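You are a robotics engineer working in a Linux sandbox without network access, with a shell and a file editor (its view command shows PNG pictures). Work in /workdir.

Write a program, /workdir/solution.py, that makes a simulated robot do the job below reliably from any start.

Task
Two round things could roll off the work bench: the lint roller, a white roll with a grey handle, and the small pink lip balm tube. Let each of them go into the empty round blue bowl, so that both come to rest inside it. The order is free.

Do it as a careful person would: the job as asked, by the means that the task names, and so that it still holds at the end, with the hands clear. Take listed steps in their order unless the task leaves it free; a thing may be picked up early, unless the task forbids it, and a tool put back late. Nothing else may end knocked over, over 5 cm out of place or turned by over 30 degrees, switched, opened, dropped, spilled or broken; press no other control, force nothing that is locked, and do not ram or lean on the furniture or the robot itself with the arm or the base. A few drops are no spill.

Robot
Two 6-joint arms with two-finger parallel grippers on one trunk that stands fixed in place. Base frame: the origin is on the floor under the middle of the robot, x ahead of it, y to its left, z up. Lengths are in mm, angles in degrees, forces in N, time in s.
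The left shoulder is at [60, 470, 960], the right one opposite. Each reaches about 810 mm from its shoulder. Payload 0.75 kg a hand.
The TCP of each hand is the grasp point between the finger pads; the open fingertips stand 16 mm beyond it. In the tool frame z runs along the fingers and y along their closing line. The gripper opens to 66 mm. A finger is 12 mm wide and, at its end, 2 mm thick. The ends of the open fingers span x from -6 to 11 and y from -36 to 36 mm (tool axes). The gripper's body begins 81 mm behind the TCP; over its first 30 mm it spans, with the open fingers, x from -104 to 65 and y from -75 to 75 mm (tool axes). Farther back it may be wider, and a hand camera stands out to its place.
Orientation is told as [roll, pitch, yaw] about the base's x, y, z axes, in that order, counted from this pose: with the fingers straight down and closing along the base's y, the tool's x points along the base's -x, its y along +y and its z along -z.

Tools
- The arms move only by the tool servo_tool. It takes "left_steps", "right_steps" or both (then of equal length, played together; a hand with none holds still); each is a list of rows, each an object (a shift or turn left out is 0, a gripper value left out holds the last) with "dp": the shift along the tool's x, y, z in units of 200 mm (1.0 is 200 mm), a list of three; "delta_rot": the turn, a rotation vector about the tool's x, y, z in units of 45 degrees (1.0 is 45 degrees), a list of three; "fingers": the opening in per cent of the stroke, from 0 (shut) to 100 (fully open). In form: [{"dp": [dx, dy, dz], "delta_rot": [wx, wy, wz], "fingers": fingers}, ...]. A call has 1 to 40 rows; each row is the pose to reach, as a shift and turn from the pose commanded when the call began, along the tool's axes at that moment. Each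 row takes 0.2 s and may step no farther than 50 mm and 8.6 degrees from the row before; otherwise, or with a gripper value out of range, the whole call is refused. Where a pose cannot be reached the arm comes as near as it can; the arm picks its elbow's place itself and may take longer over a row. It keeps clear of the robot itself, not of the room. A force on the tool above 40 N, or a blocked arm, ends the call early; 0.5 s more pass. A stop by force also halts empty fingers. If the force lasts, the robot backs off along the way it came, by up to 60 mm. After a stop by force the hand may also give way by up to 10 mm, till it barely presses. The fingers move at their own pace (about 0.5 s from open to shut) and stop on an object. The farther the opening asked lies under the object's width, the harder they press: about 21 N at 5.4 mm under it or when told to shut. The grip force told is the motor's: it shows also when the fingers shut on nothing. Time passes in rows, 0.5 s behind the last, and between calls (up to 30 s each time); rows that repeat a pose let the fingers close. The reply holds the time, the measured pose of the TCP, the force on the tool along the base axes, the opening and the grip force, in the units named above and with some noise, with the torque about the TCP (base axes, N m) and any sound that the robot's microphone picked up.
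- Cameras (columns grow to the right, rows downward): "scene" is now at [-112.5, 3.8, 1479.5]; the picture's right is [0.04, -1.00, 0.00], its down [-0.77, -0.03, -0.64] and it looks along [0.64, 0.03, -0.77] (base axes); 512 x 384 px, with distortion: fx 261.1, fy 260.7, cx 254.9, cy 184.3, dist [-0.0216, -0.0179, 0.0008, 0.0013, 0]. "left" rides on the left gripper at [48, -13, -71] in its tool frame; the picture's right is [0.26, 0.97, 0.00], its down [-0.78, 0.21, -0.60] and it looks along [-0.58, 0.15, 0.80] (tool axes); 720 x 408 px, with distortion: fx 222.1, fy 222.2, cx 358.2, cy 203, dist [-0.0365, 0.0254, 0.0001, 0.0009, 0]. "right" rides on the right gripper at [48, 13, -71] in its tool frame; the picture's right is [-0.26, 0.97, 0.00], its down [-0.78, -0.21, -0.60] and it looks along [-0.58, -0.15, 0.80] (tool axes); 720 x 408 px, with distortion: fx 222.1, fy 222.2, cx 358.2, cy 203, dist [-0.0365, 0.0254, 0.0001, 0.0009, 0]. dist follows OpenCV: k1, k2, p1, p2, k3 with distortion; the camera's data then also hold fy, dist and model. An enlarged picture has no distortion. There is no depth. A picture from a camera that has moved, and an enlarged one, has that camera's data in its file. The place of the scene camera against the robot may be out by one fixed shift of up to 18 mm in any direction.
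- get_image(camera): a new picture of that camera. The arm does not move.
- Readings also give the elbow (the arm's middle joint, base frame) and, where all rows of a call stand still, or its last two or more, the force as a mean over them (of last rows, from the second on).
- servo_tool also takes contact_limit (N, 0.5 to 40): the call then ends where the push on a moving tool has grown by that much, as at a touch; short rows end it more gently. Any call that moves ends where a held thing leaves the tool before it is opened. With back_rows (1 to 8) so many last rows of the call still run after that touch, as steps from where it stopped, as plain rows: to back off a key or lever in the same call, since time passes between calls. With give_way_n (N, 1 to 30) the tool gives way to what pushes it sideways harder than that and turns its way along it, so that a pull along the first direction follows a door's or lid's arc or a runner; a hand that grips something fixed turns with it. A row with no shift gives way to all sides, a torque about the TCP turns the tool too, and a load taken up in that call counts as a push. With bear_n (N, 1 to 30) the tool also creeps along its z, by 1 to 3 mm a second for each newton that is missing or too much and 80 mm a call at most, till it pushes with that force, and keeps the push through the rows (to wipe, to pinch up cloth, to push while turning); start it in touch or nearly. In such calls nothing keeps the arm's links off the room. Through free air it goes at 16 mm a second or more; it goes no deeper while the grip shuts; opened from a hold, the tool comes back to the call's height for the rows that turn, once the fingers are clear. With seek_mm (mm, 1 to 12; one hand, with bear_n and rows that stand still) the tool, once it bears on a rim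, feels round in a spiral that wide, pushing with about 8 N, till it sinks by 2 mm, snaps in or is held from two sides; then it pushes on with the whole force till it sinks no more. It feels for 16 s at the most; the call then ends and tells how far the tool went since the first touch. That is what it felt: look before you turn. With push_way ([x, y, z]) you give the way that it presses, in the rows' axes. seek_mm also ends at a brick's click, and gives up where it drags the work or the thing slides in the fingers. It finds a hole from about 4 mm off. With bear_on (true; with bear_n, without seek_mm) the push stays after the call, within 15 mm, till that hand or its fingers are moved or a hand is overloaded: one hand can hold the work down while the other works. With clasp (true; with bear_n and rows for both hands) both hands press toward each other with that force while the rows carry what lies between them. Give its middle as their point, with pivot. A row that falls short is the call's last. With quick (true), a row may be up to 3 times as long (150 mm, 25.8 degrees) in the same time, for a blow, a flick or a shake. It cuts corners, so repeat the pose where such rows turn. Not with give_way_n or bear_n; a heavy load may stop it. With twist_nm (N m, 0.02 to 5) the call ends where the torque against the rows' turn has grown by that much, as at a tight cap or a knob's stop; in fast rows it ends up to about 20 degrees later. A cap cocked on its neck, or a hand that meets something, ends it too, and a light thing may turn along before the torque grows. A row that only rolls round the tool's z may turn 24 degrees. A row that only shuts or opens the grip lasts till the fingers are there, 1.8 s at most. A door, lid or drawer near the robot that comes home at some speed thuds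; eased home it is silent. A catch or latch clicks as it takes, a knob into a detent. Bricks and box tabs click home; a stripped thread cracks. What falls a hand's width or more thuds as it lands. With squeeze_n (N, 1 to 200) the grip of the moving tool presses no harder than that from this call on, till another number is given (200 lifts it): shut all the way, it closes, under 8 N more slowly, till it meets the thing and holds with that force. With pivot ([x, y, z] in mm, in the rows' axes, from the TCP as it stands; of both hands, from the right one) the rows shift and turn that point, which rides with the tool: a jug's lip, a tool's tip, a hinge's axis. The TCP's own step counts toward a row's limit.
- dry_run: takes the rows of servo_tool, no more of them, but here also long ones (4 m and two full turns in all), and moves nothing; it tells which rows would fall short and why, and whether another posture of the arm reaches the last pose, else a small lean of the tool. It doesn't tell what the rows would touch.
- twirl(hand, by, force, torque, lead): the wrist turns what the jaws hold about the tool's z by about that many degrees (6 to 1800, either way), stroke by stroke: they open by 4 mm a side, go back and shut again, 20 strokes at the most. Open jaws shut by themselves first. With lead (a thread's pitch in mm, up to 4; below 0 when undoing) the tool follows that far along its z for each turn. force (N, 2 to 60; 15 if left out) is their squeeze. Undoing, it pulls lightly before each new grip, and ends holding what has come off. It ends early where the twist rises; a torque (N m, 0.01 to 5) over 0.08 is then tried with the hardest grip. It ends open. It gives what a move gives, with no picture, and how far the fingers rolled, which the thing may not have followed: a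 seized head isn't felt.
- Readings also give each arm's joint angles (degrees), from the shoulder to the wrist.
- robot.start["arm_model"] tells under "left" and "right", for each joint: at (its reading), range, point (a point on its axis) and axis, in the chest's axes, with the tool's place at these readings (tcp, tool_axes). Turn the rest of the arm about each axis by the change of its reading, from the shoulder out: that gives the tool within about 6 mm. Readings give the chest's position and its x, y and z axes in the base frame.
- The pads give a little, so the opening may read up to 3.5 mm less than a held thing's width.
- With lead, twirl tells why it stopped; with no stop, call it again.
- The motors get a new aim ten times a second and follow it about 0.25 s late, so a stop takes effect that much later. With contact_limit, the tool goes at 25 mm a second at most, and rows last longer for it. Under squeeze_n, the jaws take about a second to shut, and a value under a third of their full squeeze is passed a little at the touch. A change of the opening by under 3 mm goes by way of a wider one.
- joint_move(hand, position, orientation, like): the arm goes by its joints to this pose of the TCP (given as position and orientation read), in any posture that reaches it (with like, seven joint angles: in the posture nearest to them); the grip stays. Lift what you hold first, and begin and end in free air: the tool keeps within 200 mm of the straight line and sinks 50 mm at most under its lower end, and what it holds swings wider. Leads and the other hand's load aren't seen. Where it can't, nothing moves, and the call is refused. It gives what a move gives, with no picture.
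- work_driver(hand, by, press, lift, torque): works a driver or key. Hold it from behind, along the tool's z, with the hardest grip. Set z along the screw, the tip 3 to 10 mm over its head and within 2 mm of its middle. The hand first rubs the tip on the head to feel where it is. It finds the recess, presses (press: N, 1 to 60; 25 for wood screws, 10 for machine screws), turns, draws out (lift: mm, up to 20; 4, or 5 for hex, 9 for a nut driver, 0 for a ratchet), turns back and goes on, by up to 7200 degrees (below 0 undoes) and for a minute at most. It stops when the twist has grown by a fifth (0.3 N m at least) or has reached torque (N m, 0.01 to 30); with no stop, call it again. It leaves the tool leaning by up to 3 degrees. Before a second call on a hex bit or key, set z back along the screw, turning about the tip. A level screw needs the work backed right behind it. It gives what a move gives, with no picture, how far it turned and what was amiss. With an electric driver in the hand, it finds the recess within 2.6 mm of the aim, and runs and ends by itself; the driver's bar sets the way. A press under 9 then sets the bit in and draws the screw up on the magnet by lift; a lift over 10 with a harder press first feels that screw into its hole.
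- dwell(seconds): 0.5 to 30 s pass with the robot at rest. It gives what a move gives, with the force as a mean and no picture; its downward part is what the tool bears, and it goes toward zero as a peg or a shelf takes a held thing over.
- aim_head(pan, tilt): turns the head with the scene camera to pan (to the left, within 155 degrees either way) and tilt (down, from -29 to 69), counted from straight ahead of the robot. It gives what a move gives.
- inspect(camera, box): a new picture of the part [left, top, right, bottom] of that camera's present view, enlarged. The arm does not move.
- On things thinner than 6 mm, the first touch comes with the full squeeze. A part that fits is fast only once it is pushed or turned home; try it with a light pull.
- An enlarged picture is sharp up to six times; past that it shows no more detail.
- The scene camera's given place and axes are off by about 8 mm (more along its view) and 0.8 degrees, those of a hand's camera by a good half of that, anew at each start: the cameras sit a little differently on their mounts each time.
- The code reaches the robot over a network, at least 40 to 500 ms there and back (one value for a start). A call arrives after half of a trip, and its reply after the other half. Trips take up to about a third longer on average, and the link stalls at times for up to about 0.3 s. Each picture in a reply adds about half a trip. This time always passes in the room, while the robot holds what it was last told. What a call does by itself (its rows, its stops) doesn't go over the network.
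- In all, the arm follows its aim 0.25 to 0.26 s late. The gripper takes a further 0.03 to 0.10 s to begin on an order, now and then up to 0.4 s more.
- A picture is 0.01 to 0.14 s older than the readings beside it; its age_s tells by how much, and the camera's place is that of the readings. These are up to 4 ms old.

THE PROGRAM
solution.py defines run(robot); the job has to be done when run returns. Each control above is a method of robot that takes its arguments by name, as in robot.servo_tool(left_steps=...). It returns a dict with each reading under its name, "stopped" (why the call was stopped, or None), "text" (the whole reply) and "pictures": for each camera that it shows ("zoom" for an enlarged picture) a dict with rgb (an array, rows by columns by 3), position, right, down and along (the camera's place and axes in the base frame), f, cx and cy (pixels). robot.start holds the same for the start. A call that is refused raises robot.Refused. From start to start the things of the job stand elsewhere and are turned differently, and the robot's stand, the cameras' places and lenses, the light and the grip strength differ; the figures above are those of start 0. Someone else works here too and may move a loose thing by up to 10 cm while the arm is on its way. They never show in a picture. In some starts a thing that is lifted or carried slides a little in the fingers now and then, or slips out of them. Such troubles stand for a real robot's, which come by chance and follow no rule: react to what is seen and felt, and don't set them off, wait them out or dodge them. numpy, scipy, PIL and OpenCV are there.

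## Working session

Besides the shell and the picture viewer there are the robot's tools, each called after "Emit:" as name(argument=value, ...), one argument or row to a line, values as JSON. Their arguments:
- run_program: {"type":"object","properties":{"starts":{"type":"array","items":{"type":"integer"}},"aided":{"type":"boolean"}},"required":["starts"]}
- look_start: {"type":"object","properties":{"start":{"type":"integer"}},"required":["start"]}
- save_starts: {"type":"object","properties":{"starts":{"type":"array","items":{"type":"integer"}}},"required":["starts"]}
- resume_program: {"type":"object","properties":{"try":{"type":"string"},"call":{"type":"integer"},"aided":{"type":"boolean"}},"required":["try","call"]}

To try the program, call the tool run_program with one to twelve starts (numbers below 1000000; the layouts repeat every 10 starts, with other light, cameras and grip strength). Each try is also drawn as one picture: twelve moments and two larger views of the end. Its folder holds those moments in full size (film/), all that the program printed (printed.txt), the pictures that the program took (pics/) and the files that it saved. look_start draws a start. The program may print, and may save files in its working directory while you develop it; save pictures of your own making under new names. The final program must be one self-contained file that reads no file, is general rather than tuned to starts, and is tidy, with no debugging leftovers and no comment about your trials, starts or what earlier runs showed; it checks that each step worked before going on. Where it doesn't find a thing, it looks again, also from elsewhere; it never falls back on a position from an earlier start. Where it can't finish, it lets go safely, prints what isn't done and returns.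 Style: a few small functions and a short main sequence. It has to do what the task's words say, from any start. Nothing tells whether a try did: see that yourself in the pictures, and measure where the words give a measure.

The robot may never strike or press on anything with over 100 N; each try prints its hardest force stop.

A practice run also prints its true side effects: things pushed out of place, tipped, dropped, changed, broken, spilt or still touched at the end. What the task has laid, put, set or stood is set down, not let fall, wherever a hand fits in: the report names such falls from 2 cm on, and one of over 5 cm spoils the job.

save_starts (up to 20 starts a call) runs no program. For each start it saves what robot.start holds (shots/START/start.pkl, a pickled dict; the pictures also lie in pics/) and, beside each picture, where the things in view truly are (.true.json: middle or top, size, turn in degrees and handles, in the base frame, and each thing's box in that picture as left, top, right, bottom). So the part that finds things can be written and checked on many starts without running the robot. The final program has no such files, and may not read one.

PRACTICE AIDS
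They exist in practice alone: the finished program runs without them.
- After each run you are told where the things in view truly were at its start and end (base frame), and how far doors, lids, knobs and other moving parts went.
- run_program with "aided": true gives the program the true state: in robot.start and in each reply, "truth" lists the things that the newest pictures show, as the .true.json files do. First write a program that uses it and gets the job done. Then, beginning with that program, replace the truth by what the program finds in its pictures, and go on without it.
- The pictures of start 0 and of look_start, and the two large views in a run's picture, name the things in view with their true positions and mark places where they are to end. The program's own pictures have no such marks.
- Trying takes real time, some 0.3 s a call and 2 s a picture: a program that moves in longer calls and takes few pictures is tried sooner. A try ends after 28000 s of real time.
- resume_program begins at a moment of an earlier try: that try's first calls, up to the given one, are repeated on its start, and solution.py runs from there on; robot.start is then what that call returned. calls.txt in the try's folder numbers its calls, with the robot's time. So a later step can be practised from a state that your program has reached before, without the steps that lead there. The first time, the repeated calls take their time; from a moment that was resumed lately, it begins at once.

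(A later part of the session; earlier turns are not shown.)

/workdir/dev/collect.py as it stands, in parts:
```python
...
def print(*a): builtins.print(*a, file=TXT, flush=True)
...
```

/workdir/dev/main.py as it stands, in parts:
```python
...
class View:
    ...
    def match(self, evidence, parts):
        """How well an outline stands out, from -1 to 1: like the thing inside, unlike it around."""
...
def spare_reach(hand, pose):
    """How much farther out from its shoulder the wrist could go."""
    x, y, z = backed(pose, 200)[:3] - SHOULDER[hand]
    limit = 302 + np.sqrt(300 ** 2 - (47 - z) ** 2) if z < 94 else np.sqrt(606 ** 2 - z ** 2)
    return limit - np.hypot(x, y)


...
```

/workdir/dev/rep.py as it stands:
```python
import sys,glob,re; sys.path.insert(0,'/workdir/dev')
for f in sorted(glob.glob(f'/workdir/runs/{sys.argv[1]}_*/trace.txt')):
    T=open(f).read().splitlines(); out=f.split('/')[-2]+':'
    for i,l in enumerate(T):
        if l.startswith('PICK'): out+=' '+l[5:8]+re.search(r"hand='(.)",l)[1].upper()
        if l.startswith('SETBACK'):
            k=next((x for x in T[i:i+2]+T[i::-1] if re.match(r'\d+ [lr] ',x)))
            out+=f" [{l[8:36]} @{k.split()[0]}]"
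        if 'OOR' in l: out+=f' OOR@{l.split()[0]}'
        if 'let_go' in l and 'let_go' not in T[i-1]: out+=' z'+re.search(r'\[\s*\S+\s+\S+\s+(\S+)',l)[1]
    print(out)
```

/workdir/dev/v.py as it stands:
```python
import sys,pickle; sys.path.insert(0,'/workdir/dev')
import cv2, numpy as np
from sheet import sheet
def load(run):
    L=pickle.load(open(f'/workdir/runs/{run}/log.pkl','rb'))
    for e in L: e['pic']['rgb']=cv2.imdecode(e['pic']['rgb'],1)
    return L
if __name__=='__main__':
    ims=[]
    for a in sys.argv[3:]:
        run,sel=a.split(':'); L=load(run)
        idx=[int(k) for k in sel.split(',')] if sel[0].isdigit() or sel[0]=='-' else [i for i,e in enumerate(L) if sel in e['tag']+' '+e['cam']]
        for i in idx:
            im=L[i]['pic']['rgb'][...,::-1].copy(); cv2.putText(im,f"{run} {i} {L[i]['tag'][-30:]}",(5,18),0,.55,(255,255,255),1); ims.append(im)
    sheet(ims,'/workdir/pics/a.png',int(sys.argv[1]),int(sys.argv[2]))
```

Emit:
run_program(
  starts=[1,2,3,4,5,6,7,9],
  aided=true,
)

```text
start 1: the program ran to its end; ended at 217 s after 154 calls; force stops 0; side effects: none; picture: runs/010_start1/film.png
truly, at the start (base frame, mm): lint roller middle [542.0, -255.0, 786.0], turned -44.0 degrees; blue wash bowl middle [528.0, 49.0, 806.0], turned 147.0 degrees; pink lip balm tube middle [344.0, -19.0, 770.0], turned -135.0 degrees
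truly, at the end (base frame, mm): lint roller middle [507.0, 53.0, 801.0], turned -38.0 degrees; blue wash bowl middle [517.0, 54.0, 806.0], turned 147.0 degrees; pink lip balm tube middle [540.0, 97.0, 774.0], turned -130.0 degrees
truly, parts that move: lavender mist bottle button slides from 0 (shut) to 4 (open) mm: -0 at the start, -0 to -0 on the way, -0 at the end; small clear mist bottle button on the bench slides from 0 (shut) to 4 (open) mm: -0 at the start, -0 to -0 on the way, -0 at the end; left bench drawer slides from 0 (shut) to 310 (open) mm: 0 at the start, 0 to 0 on the way, 0 at the end; amber spray bottle trigger on the bench turns from 0 (shut) to 20 (open) degrees: -0 at the start, -0 to -0 on the way, -0 at the end
The lip balm tube lies in the bowl.
The lint roller lies in the bowl.

start 2: the program ran to its end; ended at 315 s after 220 calls; force stops 0; side effects: none; picture: runs/010_start2/film.png
truly, at the start (base frame, mm): lint roller middle [629.0, -192.0, 786.0], turned -48.0 degrees; blue wash bowl middle [601.0, 78.0, 806.0], turned -135.0 degrees; pink lip balm tube middle [380.0, 16.0, 770.0], turned -135.0 degrees
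truly, at the end (base frame, mm): lint roller middle [581.0, 81.0, 801.0], turned -37.0 degrees; blue wash bowl middle [589.0, 81.0, 806.0], turned -135.0 degrees; pink lip balm tube middle [617.0, 121.0, 774.0], turned -126.0 degrees
truly, parts that move: lavender mist bottle button slides from 0 (shut) to 4 (open) mm: -0 at the start, -0 to -0 on the way, -0 at the end; small clear mist bottle button on the bench slides from 0 (shut) to 4 (open) mm: -0 at the start, -0 to -0 on the way, -0 at the end; left bench drawer slides from 0 (shut) to 310 (open) mm: 0 at the start, 0 to 0 on the way, 0 at the end; amber spray bottle trigger on the bench turns from 0 (shut) to 20 (open) degrees: -0 at the start, -0 to -0 on the way, -0 at the end
lint roller: it is no longer where it was
The lip balm tube lies in the bowl.
The lint roller lies in the bowl.

start 3: the program ran to its end; ended at 219 s after 131 calls; force stops 0; side effects: none; picture: runs/010_start3/film.png
truly, at the start (base frame, mm): lint roller middle [457.0, -120.0, 786.0], turned -47.0 degrees; blue wash bowl middle [619.0, 113.0, 806.0], turned -135.0 degrees; pink lip balm tube middle [380.0, 16.0, 770.0], turned -135.0 degrees
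truly, at the end (base frame, mm): lint roller middle [457.0, -120.0, 786.0], turned -47.0 degrees; blue wash bowl middle [615.0, 112.0, 806.0], turned -134.0 degrees; pink lip balm tube middle [638.0, 155.0, 774.0], turned -120.0 degrees
truly, parts that move: lavender mist bottle button slides from 0 (shut) to 4 (open) mm: -0 at the start, -0 to -0 on the way, -0 at the end; small clear mist bottle button on the bench slides from 0 (shut) to 4 (open) mm: -0 at the start, -0 to -0 on the way, -0 at the end; left bench drawer slides from 0 (shut) to 310 (open) mm: 0 at the start, 0 to 0 on the way, 0 at the end; amber spray bottle trigger on the bench turns from 0 (shut) to 20 (open) degrees: -0 at the start, -0 to -0 on the way, -0 at the end; white mist bottle button on the bench slides from 0 (shut) to 4 (open) mm: -0 at the start, -0 to -0 on the way, -0 at the end
lint roller: it is no longer where it was
lint roller: it is no longer where it was
lint roller: it is no longer where it was
lint roller: it is no longer where it was
lint roller: it is no longer where it was
lint roller: it is no longer where it was
The lip balm tube lies in the bowl.
Not done: the lint roller is not in the bowl.

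start 4: the program ran to its end; ended at 245 s after 134 calls; force stops 0; side effects: none; picture: runs/010_start4/film.png
truly, at the start (base frame, mm): lint roller middle [447.0, -175.0, 786.0], turned 131.0 degrees; blue wash bowl middle [581.0, 105.0, 806.0], turned -124.0 degrees; pink lip balm tube middle [344.0, -19.0, 770.0], turned -135.0 degrees
truly, at the end (base frame, mm): lint roller middle [447.0, -175.0, 786.0], turned 131.0 degrees; blue wash bowl middle [576.0, 103.0, 806.0], turned -124.0 degrees; pink lip balm tube middle [602.0, 139.0, 774.0], turned -128.0 degrees
truly, parts that move: lavender mist bottle button slides from 0 (shut) to 4 (open) mm: -0 at the start, -0 to -0 on the way, -0 at the end; small clear mist bottle button on the bench slides from 0 (shut) to 4 (open) mm: -0 at the start, -0 to -0 on the way, -0 at the end; left bench drawer slides from 0 (shut) to 310 (open) mm: 0 at the start, 0 to 0 on the way, 0 at the end; amber spray bottle trigger on the bench turns from 0 (shut) to 20 (open) degrees: -0 at the start, -0 to -0 on the way, -0 at the end; soap pump slides from 0 (shut) to 13 (open) mm: -0 at the start, -0 to -0 on the way, -0 at the end
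lint roller: it is no longer where it was
lint roller: it is no longer where it was
lint roller: it is no longer where it was
lint roller: it is no longer where it was
lint roller: it is no longer where it was
lint roller: it is no longer where it was
The lip balm tube lies in the bowl.
Not done: the lint roller is not in the bowl.

start 5: the program ran to its end; ended at 284 s after 170 calls; force stops 0; side effects: none; picture: runs/010_start5/film.png
truly, at the start (base frame, mm): lint roller middle [489.0, -112.0, 786.0], turned -63.0 degrees; blue wash bowl middle [591.0, 102.0, 806.0], turned 118.0 degrees; pink lip balm tube middle [380.0, 16.0, 770.0], turned -135.0 degrees
truly, at the end (base frame, mm): lint roller middle [489.0, -112.0, 786.0], turned -63.0 degrees; blue wash bowl middle [582.0, 103.0, 806.0], turned 118.0 degrees; pink lip balm tube middle [601.0, 151.0, 774.0], turned -123.0 degrees
truly, parts that move: lavender mist bottle button slides from 0 (shut) to 4 (open) mm: -0 at the start, -0 to -0 on the way, -0 at the end; small clear mist bottle button on the bench slides from 0 (shut) to 4 (open) mm: -0 at the start, -0 to -0 on the way, -0 at the end; left bench drawer slides from 0 (shut) to 310 (open) mm: 0 at the start, 0 to 0 on the way, 0 at the end; amber spray bottle trigger on the bench turns from 0 (shut) to 20 (open) degrees: -0 at the start, -0 to -0 on the way, -0 at the end
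lint roller: it is no longer where it was
lint roller: it is no longer where it was
lint roller: it is no longer where it was
lint roller: it is no longer where it was
lint roller: it is no longer where it was
lint roller: it is no longer where it was
The lip balm tube lies in the bowl.
Not done: the lint roller is not in the bowl.

start 6: the program ran to its end; ended at 400 s after 238 calls; force stops 3, the hardest at 40 N; side effects: none; picture: runs/010_start6/film.png
truly, at the start (base frame, mm): lint roller middle [521.0, -90.0, 786.0], turned 122.0 degrees; blue wash bowl middle [636.0, 113.0, 806.0], turned -135.0 degrees; pink lip balm tube middle [415.0, 51.0, 770.0], turned -135.0 degrees
truly, at the end (base frame, mm): lint roller middle [499.0, -103.0, 786.0], turned 119.0 degrees; blue wash bowl middle [629.0, 110.0, 806.0], turned -134.0 degrees; pink lip balm tube middle [646.0, 154.0, 774.0], turned -113.0 degrees
truly, parts that move: lavender mist bottle button slides from 0 (shut) to 4 (open) mm: -0 at the start, -0 to -0 on the way, -0 at the end; small clear mist bottle button on the bench slides from 0 (shut) to 4 (open) mm: -0 at the start, -0 to -0 on the way, -0 at the end; left bench drawer slides from 0 (shut) to 310 (open) mm: 0 at the start, 0 to 0 on the way, 0 at the end; amber spray bottle trigger on the bench turns from 0 (shut) to 20 (open) degrees: -0 at the start, -0 to -0 on the way, -0 at the end
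lint roller: the right arm was stopped: stopped in row 16 (right hand): the force on the tool passed its limit at 40 N (the readings are from after the stop); the commanded pose is now the measured one
lint roller: the right arm was stopped: stopped in row 10 (right hand): the force on the tool passed its limit at 40 N (the readings are from after the stop); the commanded pose is now the measured one
lint roller: the right arm was stopped: stopped in row 8 (right hand): the force on the tool passed its limit at 40 N (the readings are from after the stop); the commanded pose is now the measured one
lint roller: it is no longer where it was
lint roller: it is no longer where it was
lint roller: it is no longer where it was
The lip balm tube lies in the bowl.
Not done: the lint roller is not in the bowl.

start 7: the program ran to its end; ended at 137 s after 73 calls; force stops 0; side effects: none; picture: runs/010_start7/film.png
truly, at the start (base frame, mm): lint roller middle [503.0, -93.0, 786.0], turned -35.0 degrees; blue wash bowl middle [641.0, 141.0, 806.0], turned -147.0 degrees; pink lip balm tube middle [415.0, 51.0, 770.0], turned -135.0 degrees
truly, at the end (base frame, mm): lint roller middle [503.0, -93.0, 786.0], turned -35.0 degrees; blue wash bowl middle [641.0, 141.0, 806.0], turned -147.0 degrees; pink lip balm tube middle [415.0, 51.0, 770.0], turned -135.0 degrees
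truly, parts that move: lavender mist bottle button slides from 0 (shut) to 4 (open) mm: -0 at the start, -0 to -0 on the way, -0 at the end; small clear mist bottle button on the bench slides from 0 (shut) to 4 (open) mm: -0 at the start, -0 to -0 on the way, -0 at the end; amber spray bottle trigger on the bench turns from 0 (shut) to 20 (open) degrees: -0 at the start, -0 to -0 on the way, -0 at the end
lip balm tube: the hand camera does not see the bowl
lip balm tube: the hand camera does not see the bowl
lip balm tube: the hand camera does not see the bowl
lip balm tube: the hand camera does not see the bowl
lip balm tube: the hand camera does not see the bowl
lip balm tube: the hand camera does not see the bowl
lip balm tube: the hand camera does not see the bowl
lint roller: the hand camera does not see the bowl
lint roller: the hand camera does not see the bowl
lint roller: the hand camera does not see the bowl
lint roller: the hand camera does not see the bowl
lint roller: the hand camera does not see the bowl
lint roller: the hand camera does not see the bowl
lint roller: the hand camera does not see the bowl
Not done: the lip balm tube is not in the bowl.
Not done: the lint roller is not in the bowl.

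start 9: the program ran to its end; ended at 309 s after 159 calls; force stops 0; side effects: none; picture: runs/010_start9/film.png
truly, at the start (base frame, mm): lint roller middle [591.0, -137.0, 786.0], turned 129.0 degrees; blue wash bowl middle [636.0, 113.0, 806.0], turned -135.0 degrees; pink lip balm tube middle [415.0, 51.0, 770.0], turned -135.0 degrees
truly, at the end (base frame, mm): lint roller middle [588.0, -200.0, 786.0], turned 127.0 degrees; blue wash bowl middle [624.0, 113.0, 806.0], turned -134.0 degrees; pink lip balm tube middle [647.0, 150.0, 774.0], turned -119.0 degrees
truly, parts that move: lavender mist bottle button slides from 0 (shut) to 4 (open) mm: -0 at the start, -0 to -0 on the way, -0 at the end; small clear mist bottle button on the bench slides from 0 (shut) to 4 (open) mm: -0 at the start, -0 to -0 on the way, -0 at the end; left bench drawer slides from 0 (shut) to 310 (open) mm: 0 at the start, 0 to 0 on the way, 0 at the end; amber spray bottle trigger on the bench turns from 0 (shut) to 20 (open) degrees: -0 at the start, -0 to -0 on the way, -0 at the end
lint roller: it is no longer where it was
lint roller: it is no longer where it was
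lint roller: it is no longer where it was
lint roller: it is no longer where it was
lint roller: it is no longer where it was
lint roller: it is no longer where it was
The lip balm tube lies in the bowl.
Not done: the lint roller is not in the bowl.
```

```bash
cd /workdir; python3 dev/rep.py 010 | cut -c1-200; for s in 3 4 5 6 9; do echo "== $s"; grep -B3 "SETBACK it is no longer" runs/010_start$s/trace.txt | grep -v "mount_shift\|SETBACK\|^--\|nudge" | sed 's/  */ /g; s/_pk2.//; s/.blue.*//' | cut -c1-150 | tail -2; done; grep -B3 -m1 SETBACK runs/010_start7/trace.txt | cut -c1-150;  grep -v "mount_shift\|locate\|feel_down/nudge" runs/010_start6/trace.txt | sed 's/  */ /g; s/_pk2.//' | sed -n '/PICK lint/,$p' | cut -c1-200 | head -32; grep relay runs/010_start6/trace.txt
```

```text
010_start1: lipL z787.8 linR z787.9 linL z803.6
010_start2: lipL z785.2 linR z788.7 linL [it is no longer where it was @120] linR z789.7 linL z799.
010_start3: lipL z785. linR [it is no longer where it was @69] linR [it is no longer where it was @80] linR [it is no longer where it was @92] linR [it is no longer where it was @103] linR [it is no l
010_start4: lipL z783.2 linR [it is no longer where it was @73] linR [it is no longer where it was @84] linR [it is no longer where it was @95] linR [it is no longer where it was @106] linR [it is no 
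010_start5: lipL z787.5 linR [it is no longer where it was @73] linR [it is no longer where it was @91] linR [it is no longer where it was @109] linR [it is no longer where it was @125] linR [it is no
010_start6: lipL z787.3 linR [the right arm was stopped: s @90] z786.4 linR [the right arm was stopped: s @137] z785. linR [the right arm was stopped: s @180] z790.4 linR [it is no longer where it was
010_start7: [the hand camera does not see @8] [the hand camera does not see @13] [the hand camera does not see @18] [the hand camera does not see @23] [the hand camera does not see @28] [the hand came
010_start9: lipL z785.8 linR [it is no longer where it was @71] linR [it is no longer where it was @89] linR [it is no longer where it was @103] linR [it is no longer where it was @120] linR [it is no
== 3
124 PIC 35 right pick/view {'lint': (457, -120, 786, -47.0, 0), 
 > locate ('lint roller', None, [-0.32, -0.34, -0.46]) 0.3s
== 4
127 PIC 35 right pick/view {'lint': (447, -175, 786, 131.0, 0), 
 > locate ('lint roller', None, [-0.65, -0.61, -0.65]) 0.2s
== 5
161 PIC 41 right pick/view {'lint': (489, -112, 786, -63.0, 0), 
 > locate ('lint roller', None, [-0.36]) 0.1s
== 6
230 PIC 44 right pick/view {'lint': (499, -103, 786, 119.0, 0), 
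 > locate ('lint roller', None, [0.37, 0.37, -0.24]) 0.2s
== 9
150 PIC 42 right pick/view {'lint': (588, -200, 786, 127.0, 18), 
 > locate ('lint roller', None, [0.25]) 0.2s
   > mount_shift [ 0.9  0.6 -1.1] 0.1s
7 PIC 2 scene bowl_holds/track_bowl/head_views {'lint': (503, -93, 786, -35.0, 0), 'blue': (641, 141, 806, -147.0, 0), 'pink': (415, 51, 770, -135.0, 
   > locate ('blue bowl', array([672.7, 131.5, -30.6]), [0.89, 0.89, 0.89]) 0.1s
SETBACK the hand camera does not see the bowl
PICK lint roller [503.5 -93.5 120.5] Grip(cost=np.float64(1.3946898278566944), hand='right', pose=array([503. , -93.1, 788.4, -59.5, 4. , 10. ]), turn=180) bowl [620.3 99.7 0. ] shift [-23.9 -16.4 0. 
64 l 99.0 pick/park/travel [ 260.8 378.3 1062.2 -30. -0.2 0.4] lag [ 0.8 -1.7 2.2 -0. -0.2 0.4] F [7.5, -4.7, 2.9] gap 66.0 
65 r 103.7 pick/travel [ 453.4 -118.9 979.3 -47.5 3.9 8.3] lag [-1.3 -1.3 3.6 0.3 0.4 -0.4] F [-16.8, -17.8, -6.7] gap 66.0 
66 r 105.2 pick/travel [481.2 -82. 961.5 -59.4 3.3 9.9] lag [ 0.1 -0.8 -1.5 0.1 -0.7 -0.1] F [-0.5, -0.8, 0.8] gap 66.0 
67 r 106.8 pick/come_down/nudge [482.1 -80.1 919.8 -59.5 4. 9.9] lag [-1.6 -2.7 2.1 0. -0.6 -0.2] F [-19.4, -20.2, -3.4] gap 66.0 
68 r 108.0 pick/come_down/nudge [486.4 -75.3 918.6 -59.5 4.8 9.7] lag [ 0.9 0.2 4.6 0. 0.2 -0.4] F [-19.5, -21.5, -5.3] gap 66.0 
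69 r 109.1 pick/come_down/nudge [484.5 -77.7 916.3 -59.6 3.9 10.1] lag [ 1.5 0.8 4.7 -0.1 0.2 -0.3] F [-22.5, -23.6, -5.4] gap 66.0 
70 PIC 15 right pick/view {'lint': (521, -90, 786, 122.0, 0), 'blue': (629, 110, 806, -134.0, 0), 'pink': (646, 154, 774, -113.0, 90)}
71 r 111.8 pick/come_down/nudge [507.4 -80.3 851.5 -58.3 3.6 10.1] lag [-1.6 1.6 3.9 -0. -0.2 -0.2] F [-22.3, -21.5, -0.9] gap 66.0 
72 r 112.9 pick/come_down/nudge [511.2 -81. 850.3 -58.3 3.8 10. ] lag [-0.9 1.8 2.7 -0. -0.4 -0.2] F [-20.9, -19.5, 1.1] gap 66.0 
73 PIC 16 right pick/view {'lint': (521, -90, 786, 122.0, 0), 'blue': (629, 110, 806, -134.0, 0), 'pink': (646, 154, 774, -113.0, 90)}
74 r 114.9 pick/come_down/nudge [515.7 -76.9 825. -58.4 4.9 9.6] lag [ 0.9 4.5 7.8 0.2 0.6 -0.5] F [5.7, 5.4, 5.6] gap 66.0 
75 r 116.1 pick/come_down/nudge [514.9 -78.7 819.1 -58.5 4.3 9.9] lag [ 1.8 5.4 7. 0.2 0.9 -0.6] F [0.0, -0.6, 3.7] gap 66.0 
76 PIC 17 right pick/view {'lint': (521, -90, 786, 122.0, 0), 'blue': (629, 110, 806, -134.0, 0), 'pink': (646, 154, 774, -113.0, 90)}
77 r 118.1 pick/fingers [514.8 -79.2 818.3 -58.6 4.2 10. ] lag [ 1.7 4.9 6.2 0.2 0.8 -0.5] F [-2.3, -2.1, 3.8] gap 66.0 
78 r 119.3 pick/come_down/nudge [514.1 -80.1 815.7 -58.6 4. 10. ] lag [ 0.6 4.8 8. 0.4 0.8 -0.5] F [5.5, 4.8, 6.3] gap 66.0 
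86 r 128.9 pick/close_on/fingers [519.9 -82.8 787.7 -58.8 4.3 9.9] lag [ 1.9 5.1 6.7 0.3 0.8 -0.5] F [-3.9, -4.0, 5.7] gap 50.4 
87 r 130.6 pick/lift [511.6 -91.9 805.4 -59. 1. 10.5] lag [ -5.1 -3.2 -27.3 0.1 -2.5 0.1] F [0.5, 1.0, -9.7] gap 50.4 
88 PIC 18 scene track_bowl/head_views {'lint': (513, -100, 803, 122.0, 3), 'blue': (629, 110, 806, -134.0, 0), 'pink': (646, 154, 774, -113.0, 90)}
89 r 133.3 set_down/carry [506.8 -95.9 916.9 -59.1 1.8 10.4] lag [ -0.2 2.1 -21.1 0. -1.8 0. ] F [21.8, 21.2, -2.9] gap 50.4 
SETBACK the right arm was stopped: stopped in row 16 (right hand): the force on the tool passed its limit at 40 N (the readings are from after the stop); the commanded pose is now the measured one
90 r 137.2 set_down/carry [495.9 -67.9 916.8 24.3 -7.8 8.1] lag [ 4. -12.5 -21.2 -33.1 3.9 -2.1] F [-5.6, -4.8, -1.0] gap 50.4 stopped in row 16 (right hand): the force on the tool passed its limit at
91 r 141.1 survey/clear_away/set_down/carry [511.7 -89.8 919.6 -58.5 4.6 9.9] lag [-0.5 0.3 2.8 0.4 0.3 0. ] F [-17.4, -15.4, -4.2] gap 50.4 
92 r 143.3 survey/clear_away/set_down/come_down/nudge [520.6 -82.4 811. -59.4 4.8 9.6] lag [ 0.2 0.7 9.4 -0.2 0.8 -0.3] F [4.7, 4.5, 3.8] gap 50.4 
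93 r 144.4 survey/clear_away/set_down/come_down/nudge [519.7 -84.3 801.9 -59.2 3.9 9.9] lag [ 0. -0.8 6.8 -0.6 0.4 -0.3] F [-7.7, -7.6, 3.4] gap 50.4 
100 r 152.5 survey/clear_away/set_down/feel_down [516.1 -86.1 787.6 -59.1 3. 10.2] lag [ -1.3 -2.9 -10.8 -0.7 -0.5 0.2] F [13.1, 12.1, -3.8] gap 50.2 
101 r 154.0 survey/clear_away/set_down/let_go/fingers [514.8 -86.9 786.4 -58.8 2.5 10.2] lag [ -2.6 -3.7 -12. -0.4 -1. 0.2] F [10.3, 9.7, -4.1] gap 56.2 
102 r 155.6 survey/clear_away/set_down/let_go/fingers [514. -88.1 785.4 -58.7 2.3 10.3] lag [ -3.4 -4.9 -13. -0.3 -1.2 0.3] F [21.7, 20.8, -3.2] gap 66.0 
103 r 157.3 survey/clear_away/park/travel/lift [512.2 -89.5 828.5 -59. 1.5 10.7] lag [ -2.9 -4.8 -21.8 -0.7 -2. 0.7] F [-1.5, -3.3, -7.7] gap 66.0 
104 r 159.2 survey/clear_away/park/travel [ 499.4 -100.4 944.9 -58.8 2. 10.6] lag [ 0.8 0. -18.1 -0.5 -1.5 0.6] F [7.3, 8.2, -5.2] gap 66.0 
105 r 163.9 survey/clear_away/park/travel [ 291.3 -341.6 1046. 17.8 0.8 1.8] lag [ 0.2 1.9 -1.3 -0.7 0.4 0.5] F [12.3, 7.4, 3.8] gap 66.0 
106 r 165.5 survey/clear_away/park/travel [ 259.5 -378.3 1059.2 29.3 0.5 0.6] lag [-0.5 1.7 -0.8 -0.7 0.5 0.6] F [10.5, 6.5, 5.4] gap 66.0 
   > relay_pose [479.9 -21.3 788.2 150.6 -24.   10. ] 1.2s
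   > relay_pose [479.1 -20.5 788.3 -29.4  16.   10. ] 0.8s
   > relay_pose [479.1 -20.5 788.3 -29.4  16.   10. ] 0.7s
   > relay_pose [479.9 -21.3 788.2 150.6 -24.   10. ] 1.1s
   > relay_pose [479.9 -21.3 788.2 150.6 -24.   10. ] 1.2s
   > relay_pose [479.9 -21.3 788.2 150.6 -24.   10. ] 0.9s
```

```bash
cd /workdir; python3 - <<'E'
import sys,glob,re; sys.path.insert(0,'dev')
from main import *
D=[]
for f in glob.glob('runs/0[01][089]_*/trace.txt'):
    for l in open(f):
        m=re.match(r'\d+ ([lr]) \S+ (\S+) \[(.*?)\] lag \[(.*?)\] F \[(.*?)\]',l)
        if m and 'feel' not in m[2]:
            p=np.array(m[3].split(),float); F=np.array(m[5].split(','),float)
            D.append((spare_reach({'l':'left','r':'right'}[m[1]],p),np.linalg.norm(F)))
D=np.array(D)
for a,b in zip([0,8,14,20,26,32,40,50,70],[8,14,20,26,32,40,50,70,300]):
    k=(D[:,0]>=a)&(D[:,0]<b); print(a,b,k.sum(),np.percentile(D[k,1],[50,90,100]).round(0) if k.any() else '')
E
python3 dev/ev.py 010_start3:35:l 010_start4:35:l 010_start5:41:l 010_start6:44:l 010_start9:42:l 010_start7:1:b; grep -B4 -m1 SETBACK runs/010_start2/trace.txt | cut -c1-150
```

```text
0 8 70 [18. 31. 33.]
8 14 58 [10. 32. 38.]
14 20 82 [11. 32. 38.]
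20 26 59 [16. 32. 35.]
26 32 72 [16. 32. 34.]
32 40 82 [20. 28. 33.]
40 50 46 [11. 28. 30.]
50 70 149 [12. 25. 28.]
70 300 667 [15. 20. 28.]
118 l 170.1 _pk2/pick/come_down/nudge [429.2 -32.5 835.3 -36.3  10.1  31.9] lag [-1.6  1.2  0.8  0.   0.2 -0.4] F [-10.1, 17.7, 3.2] gap 66.0   
119 PIC 23 left _pk2/pick/view {'lint': (478, -135, 786, -38.0, 18), 'blue': (594, 78, 806, -134.0, 0), 'pink': (621, 119, 774, -125.0, 90)}
   > mount_shift [5.7 1.2 6.2] 0.1s
   > locate ('lint roller', None, []) 0.1s
SETBACK it is no longer where it was
```

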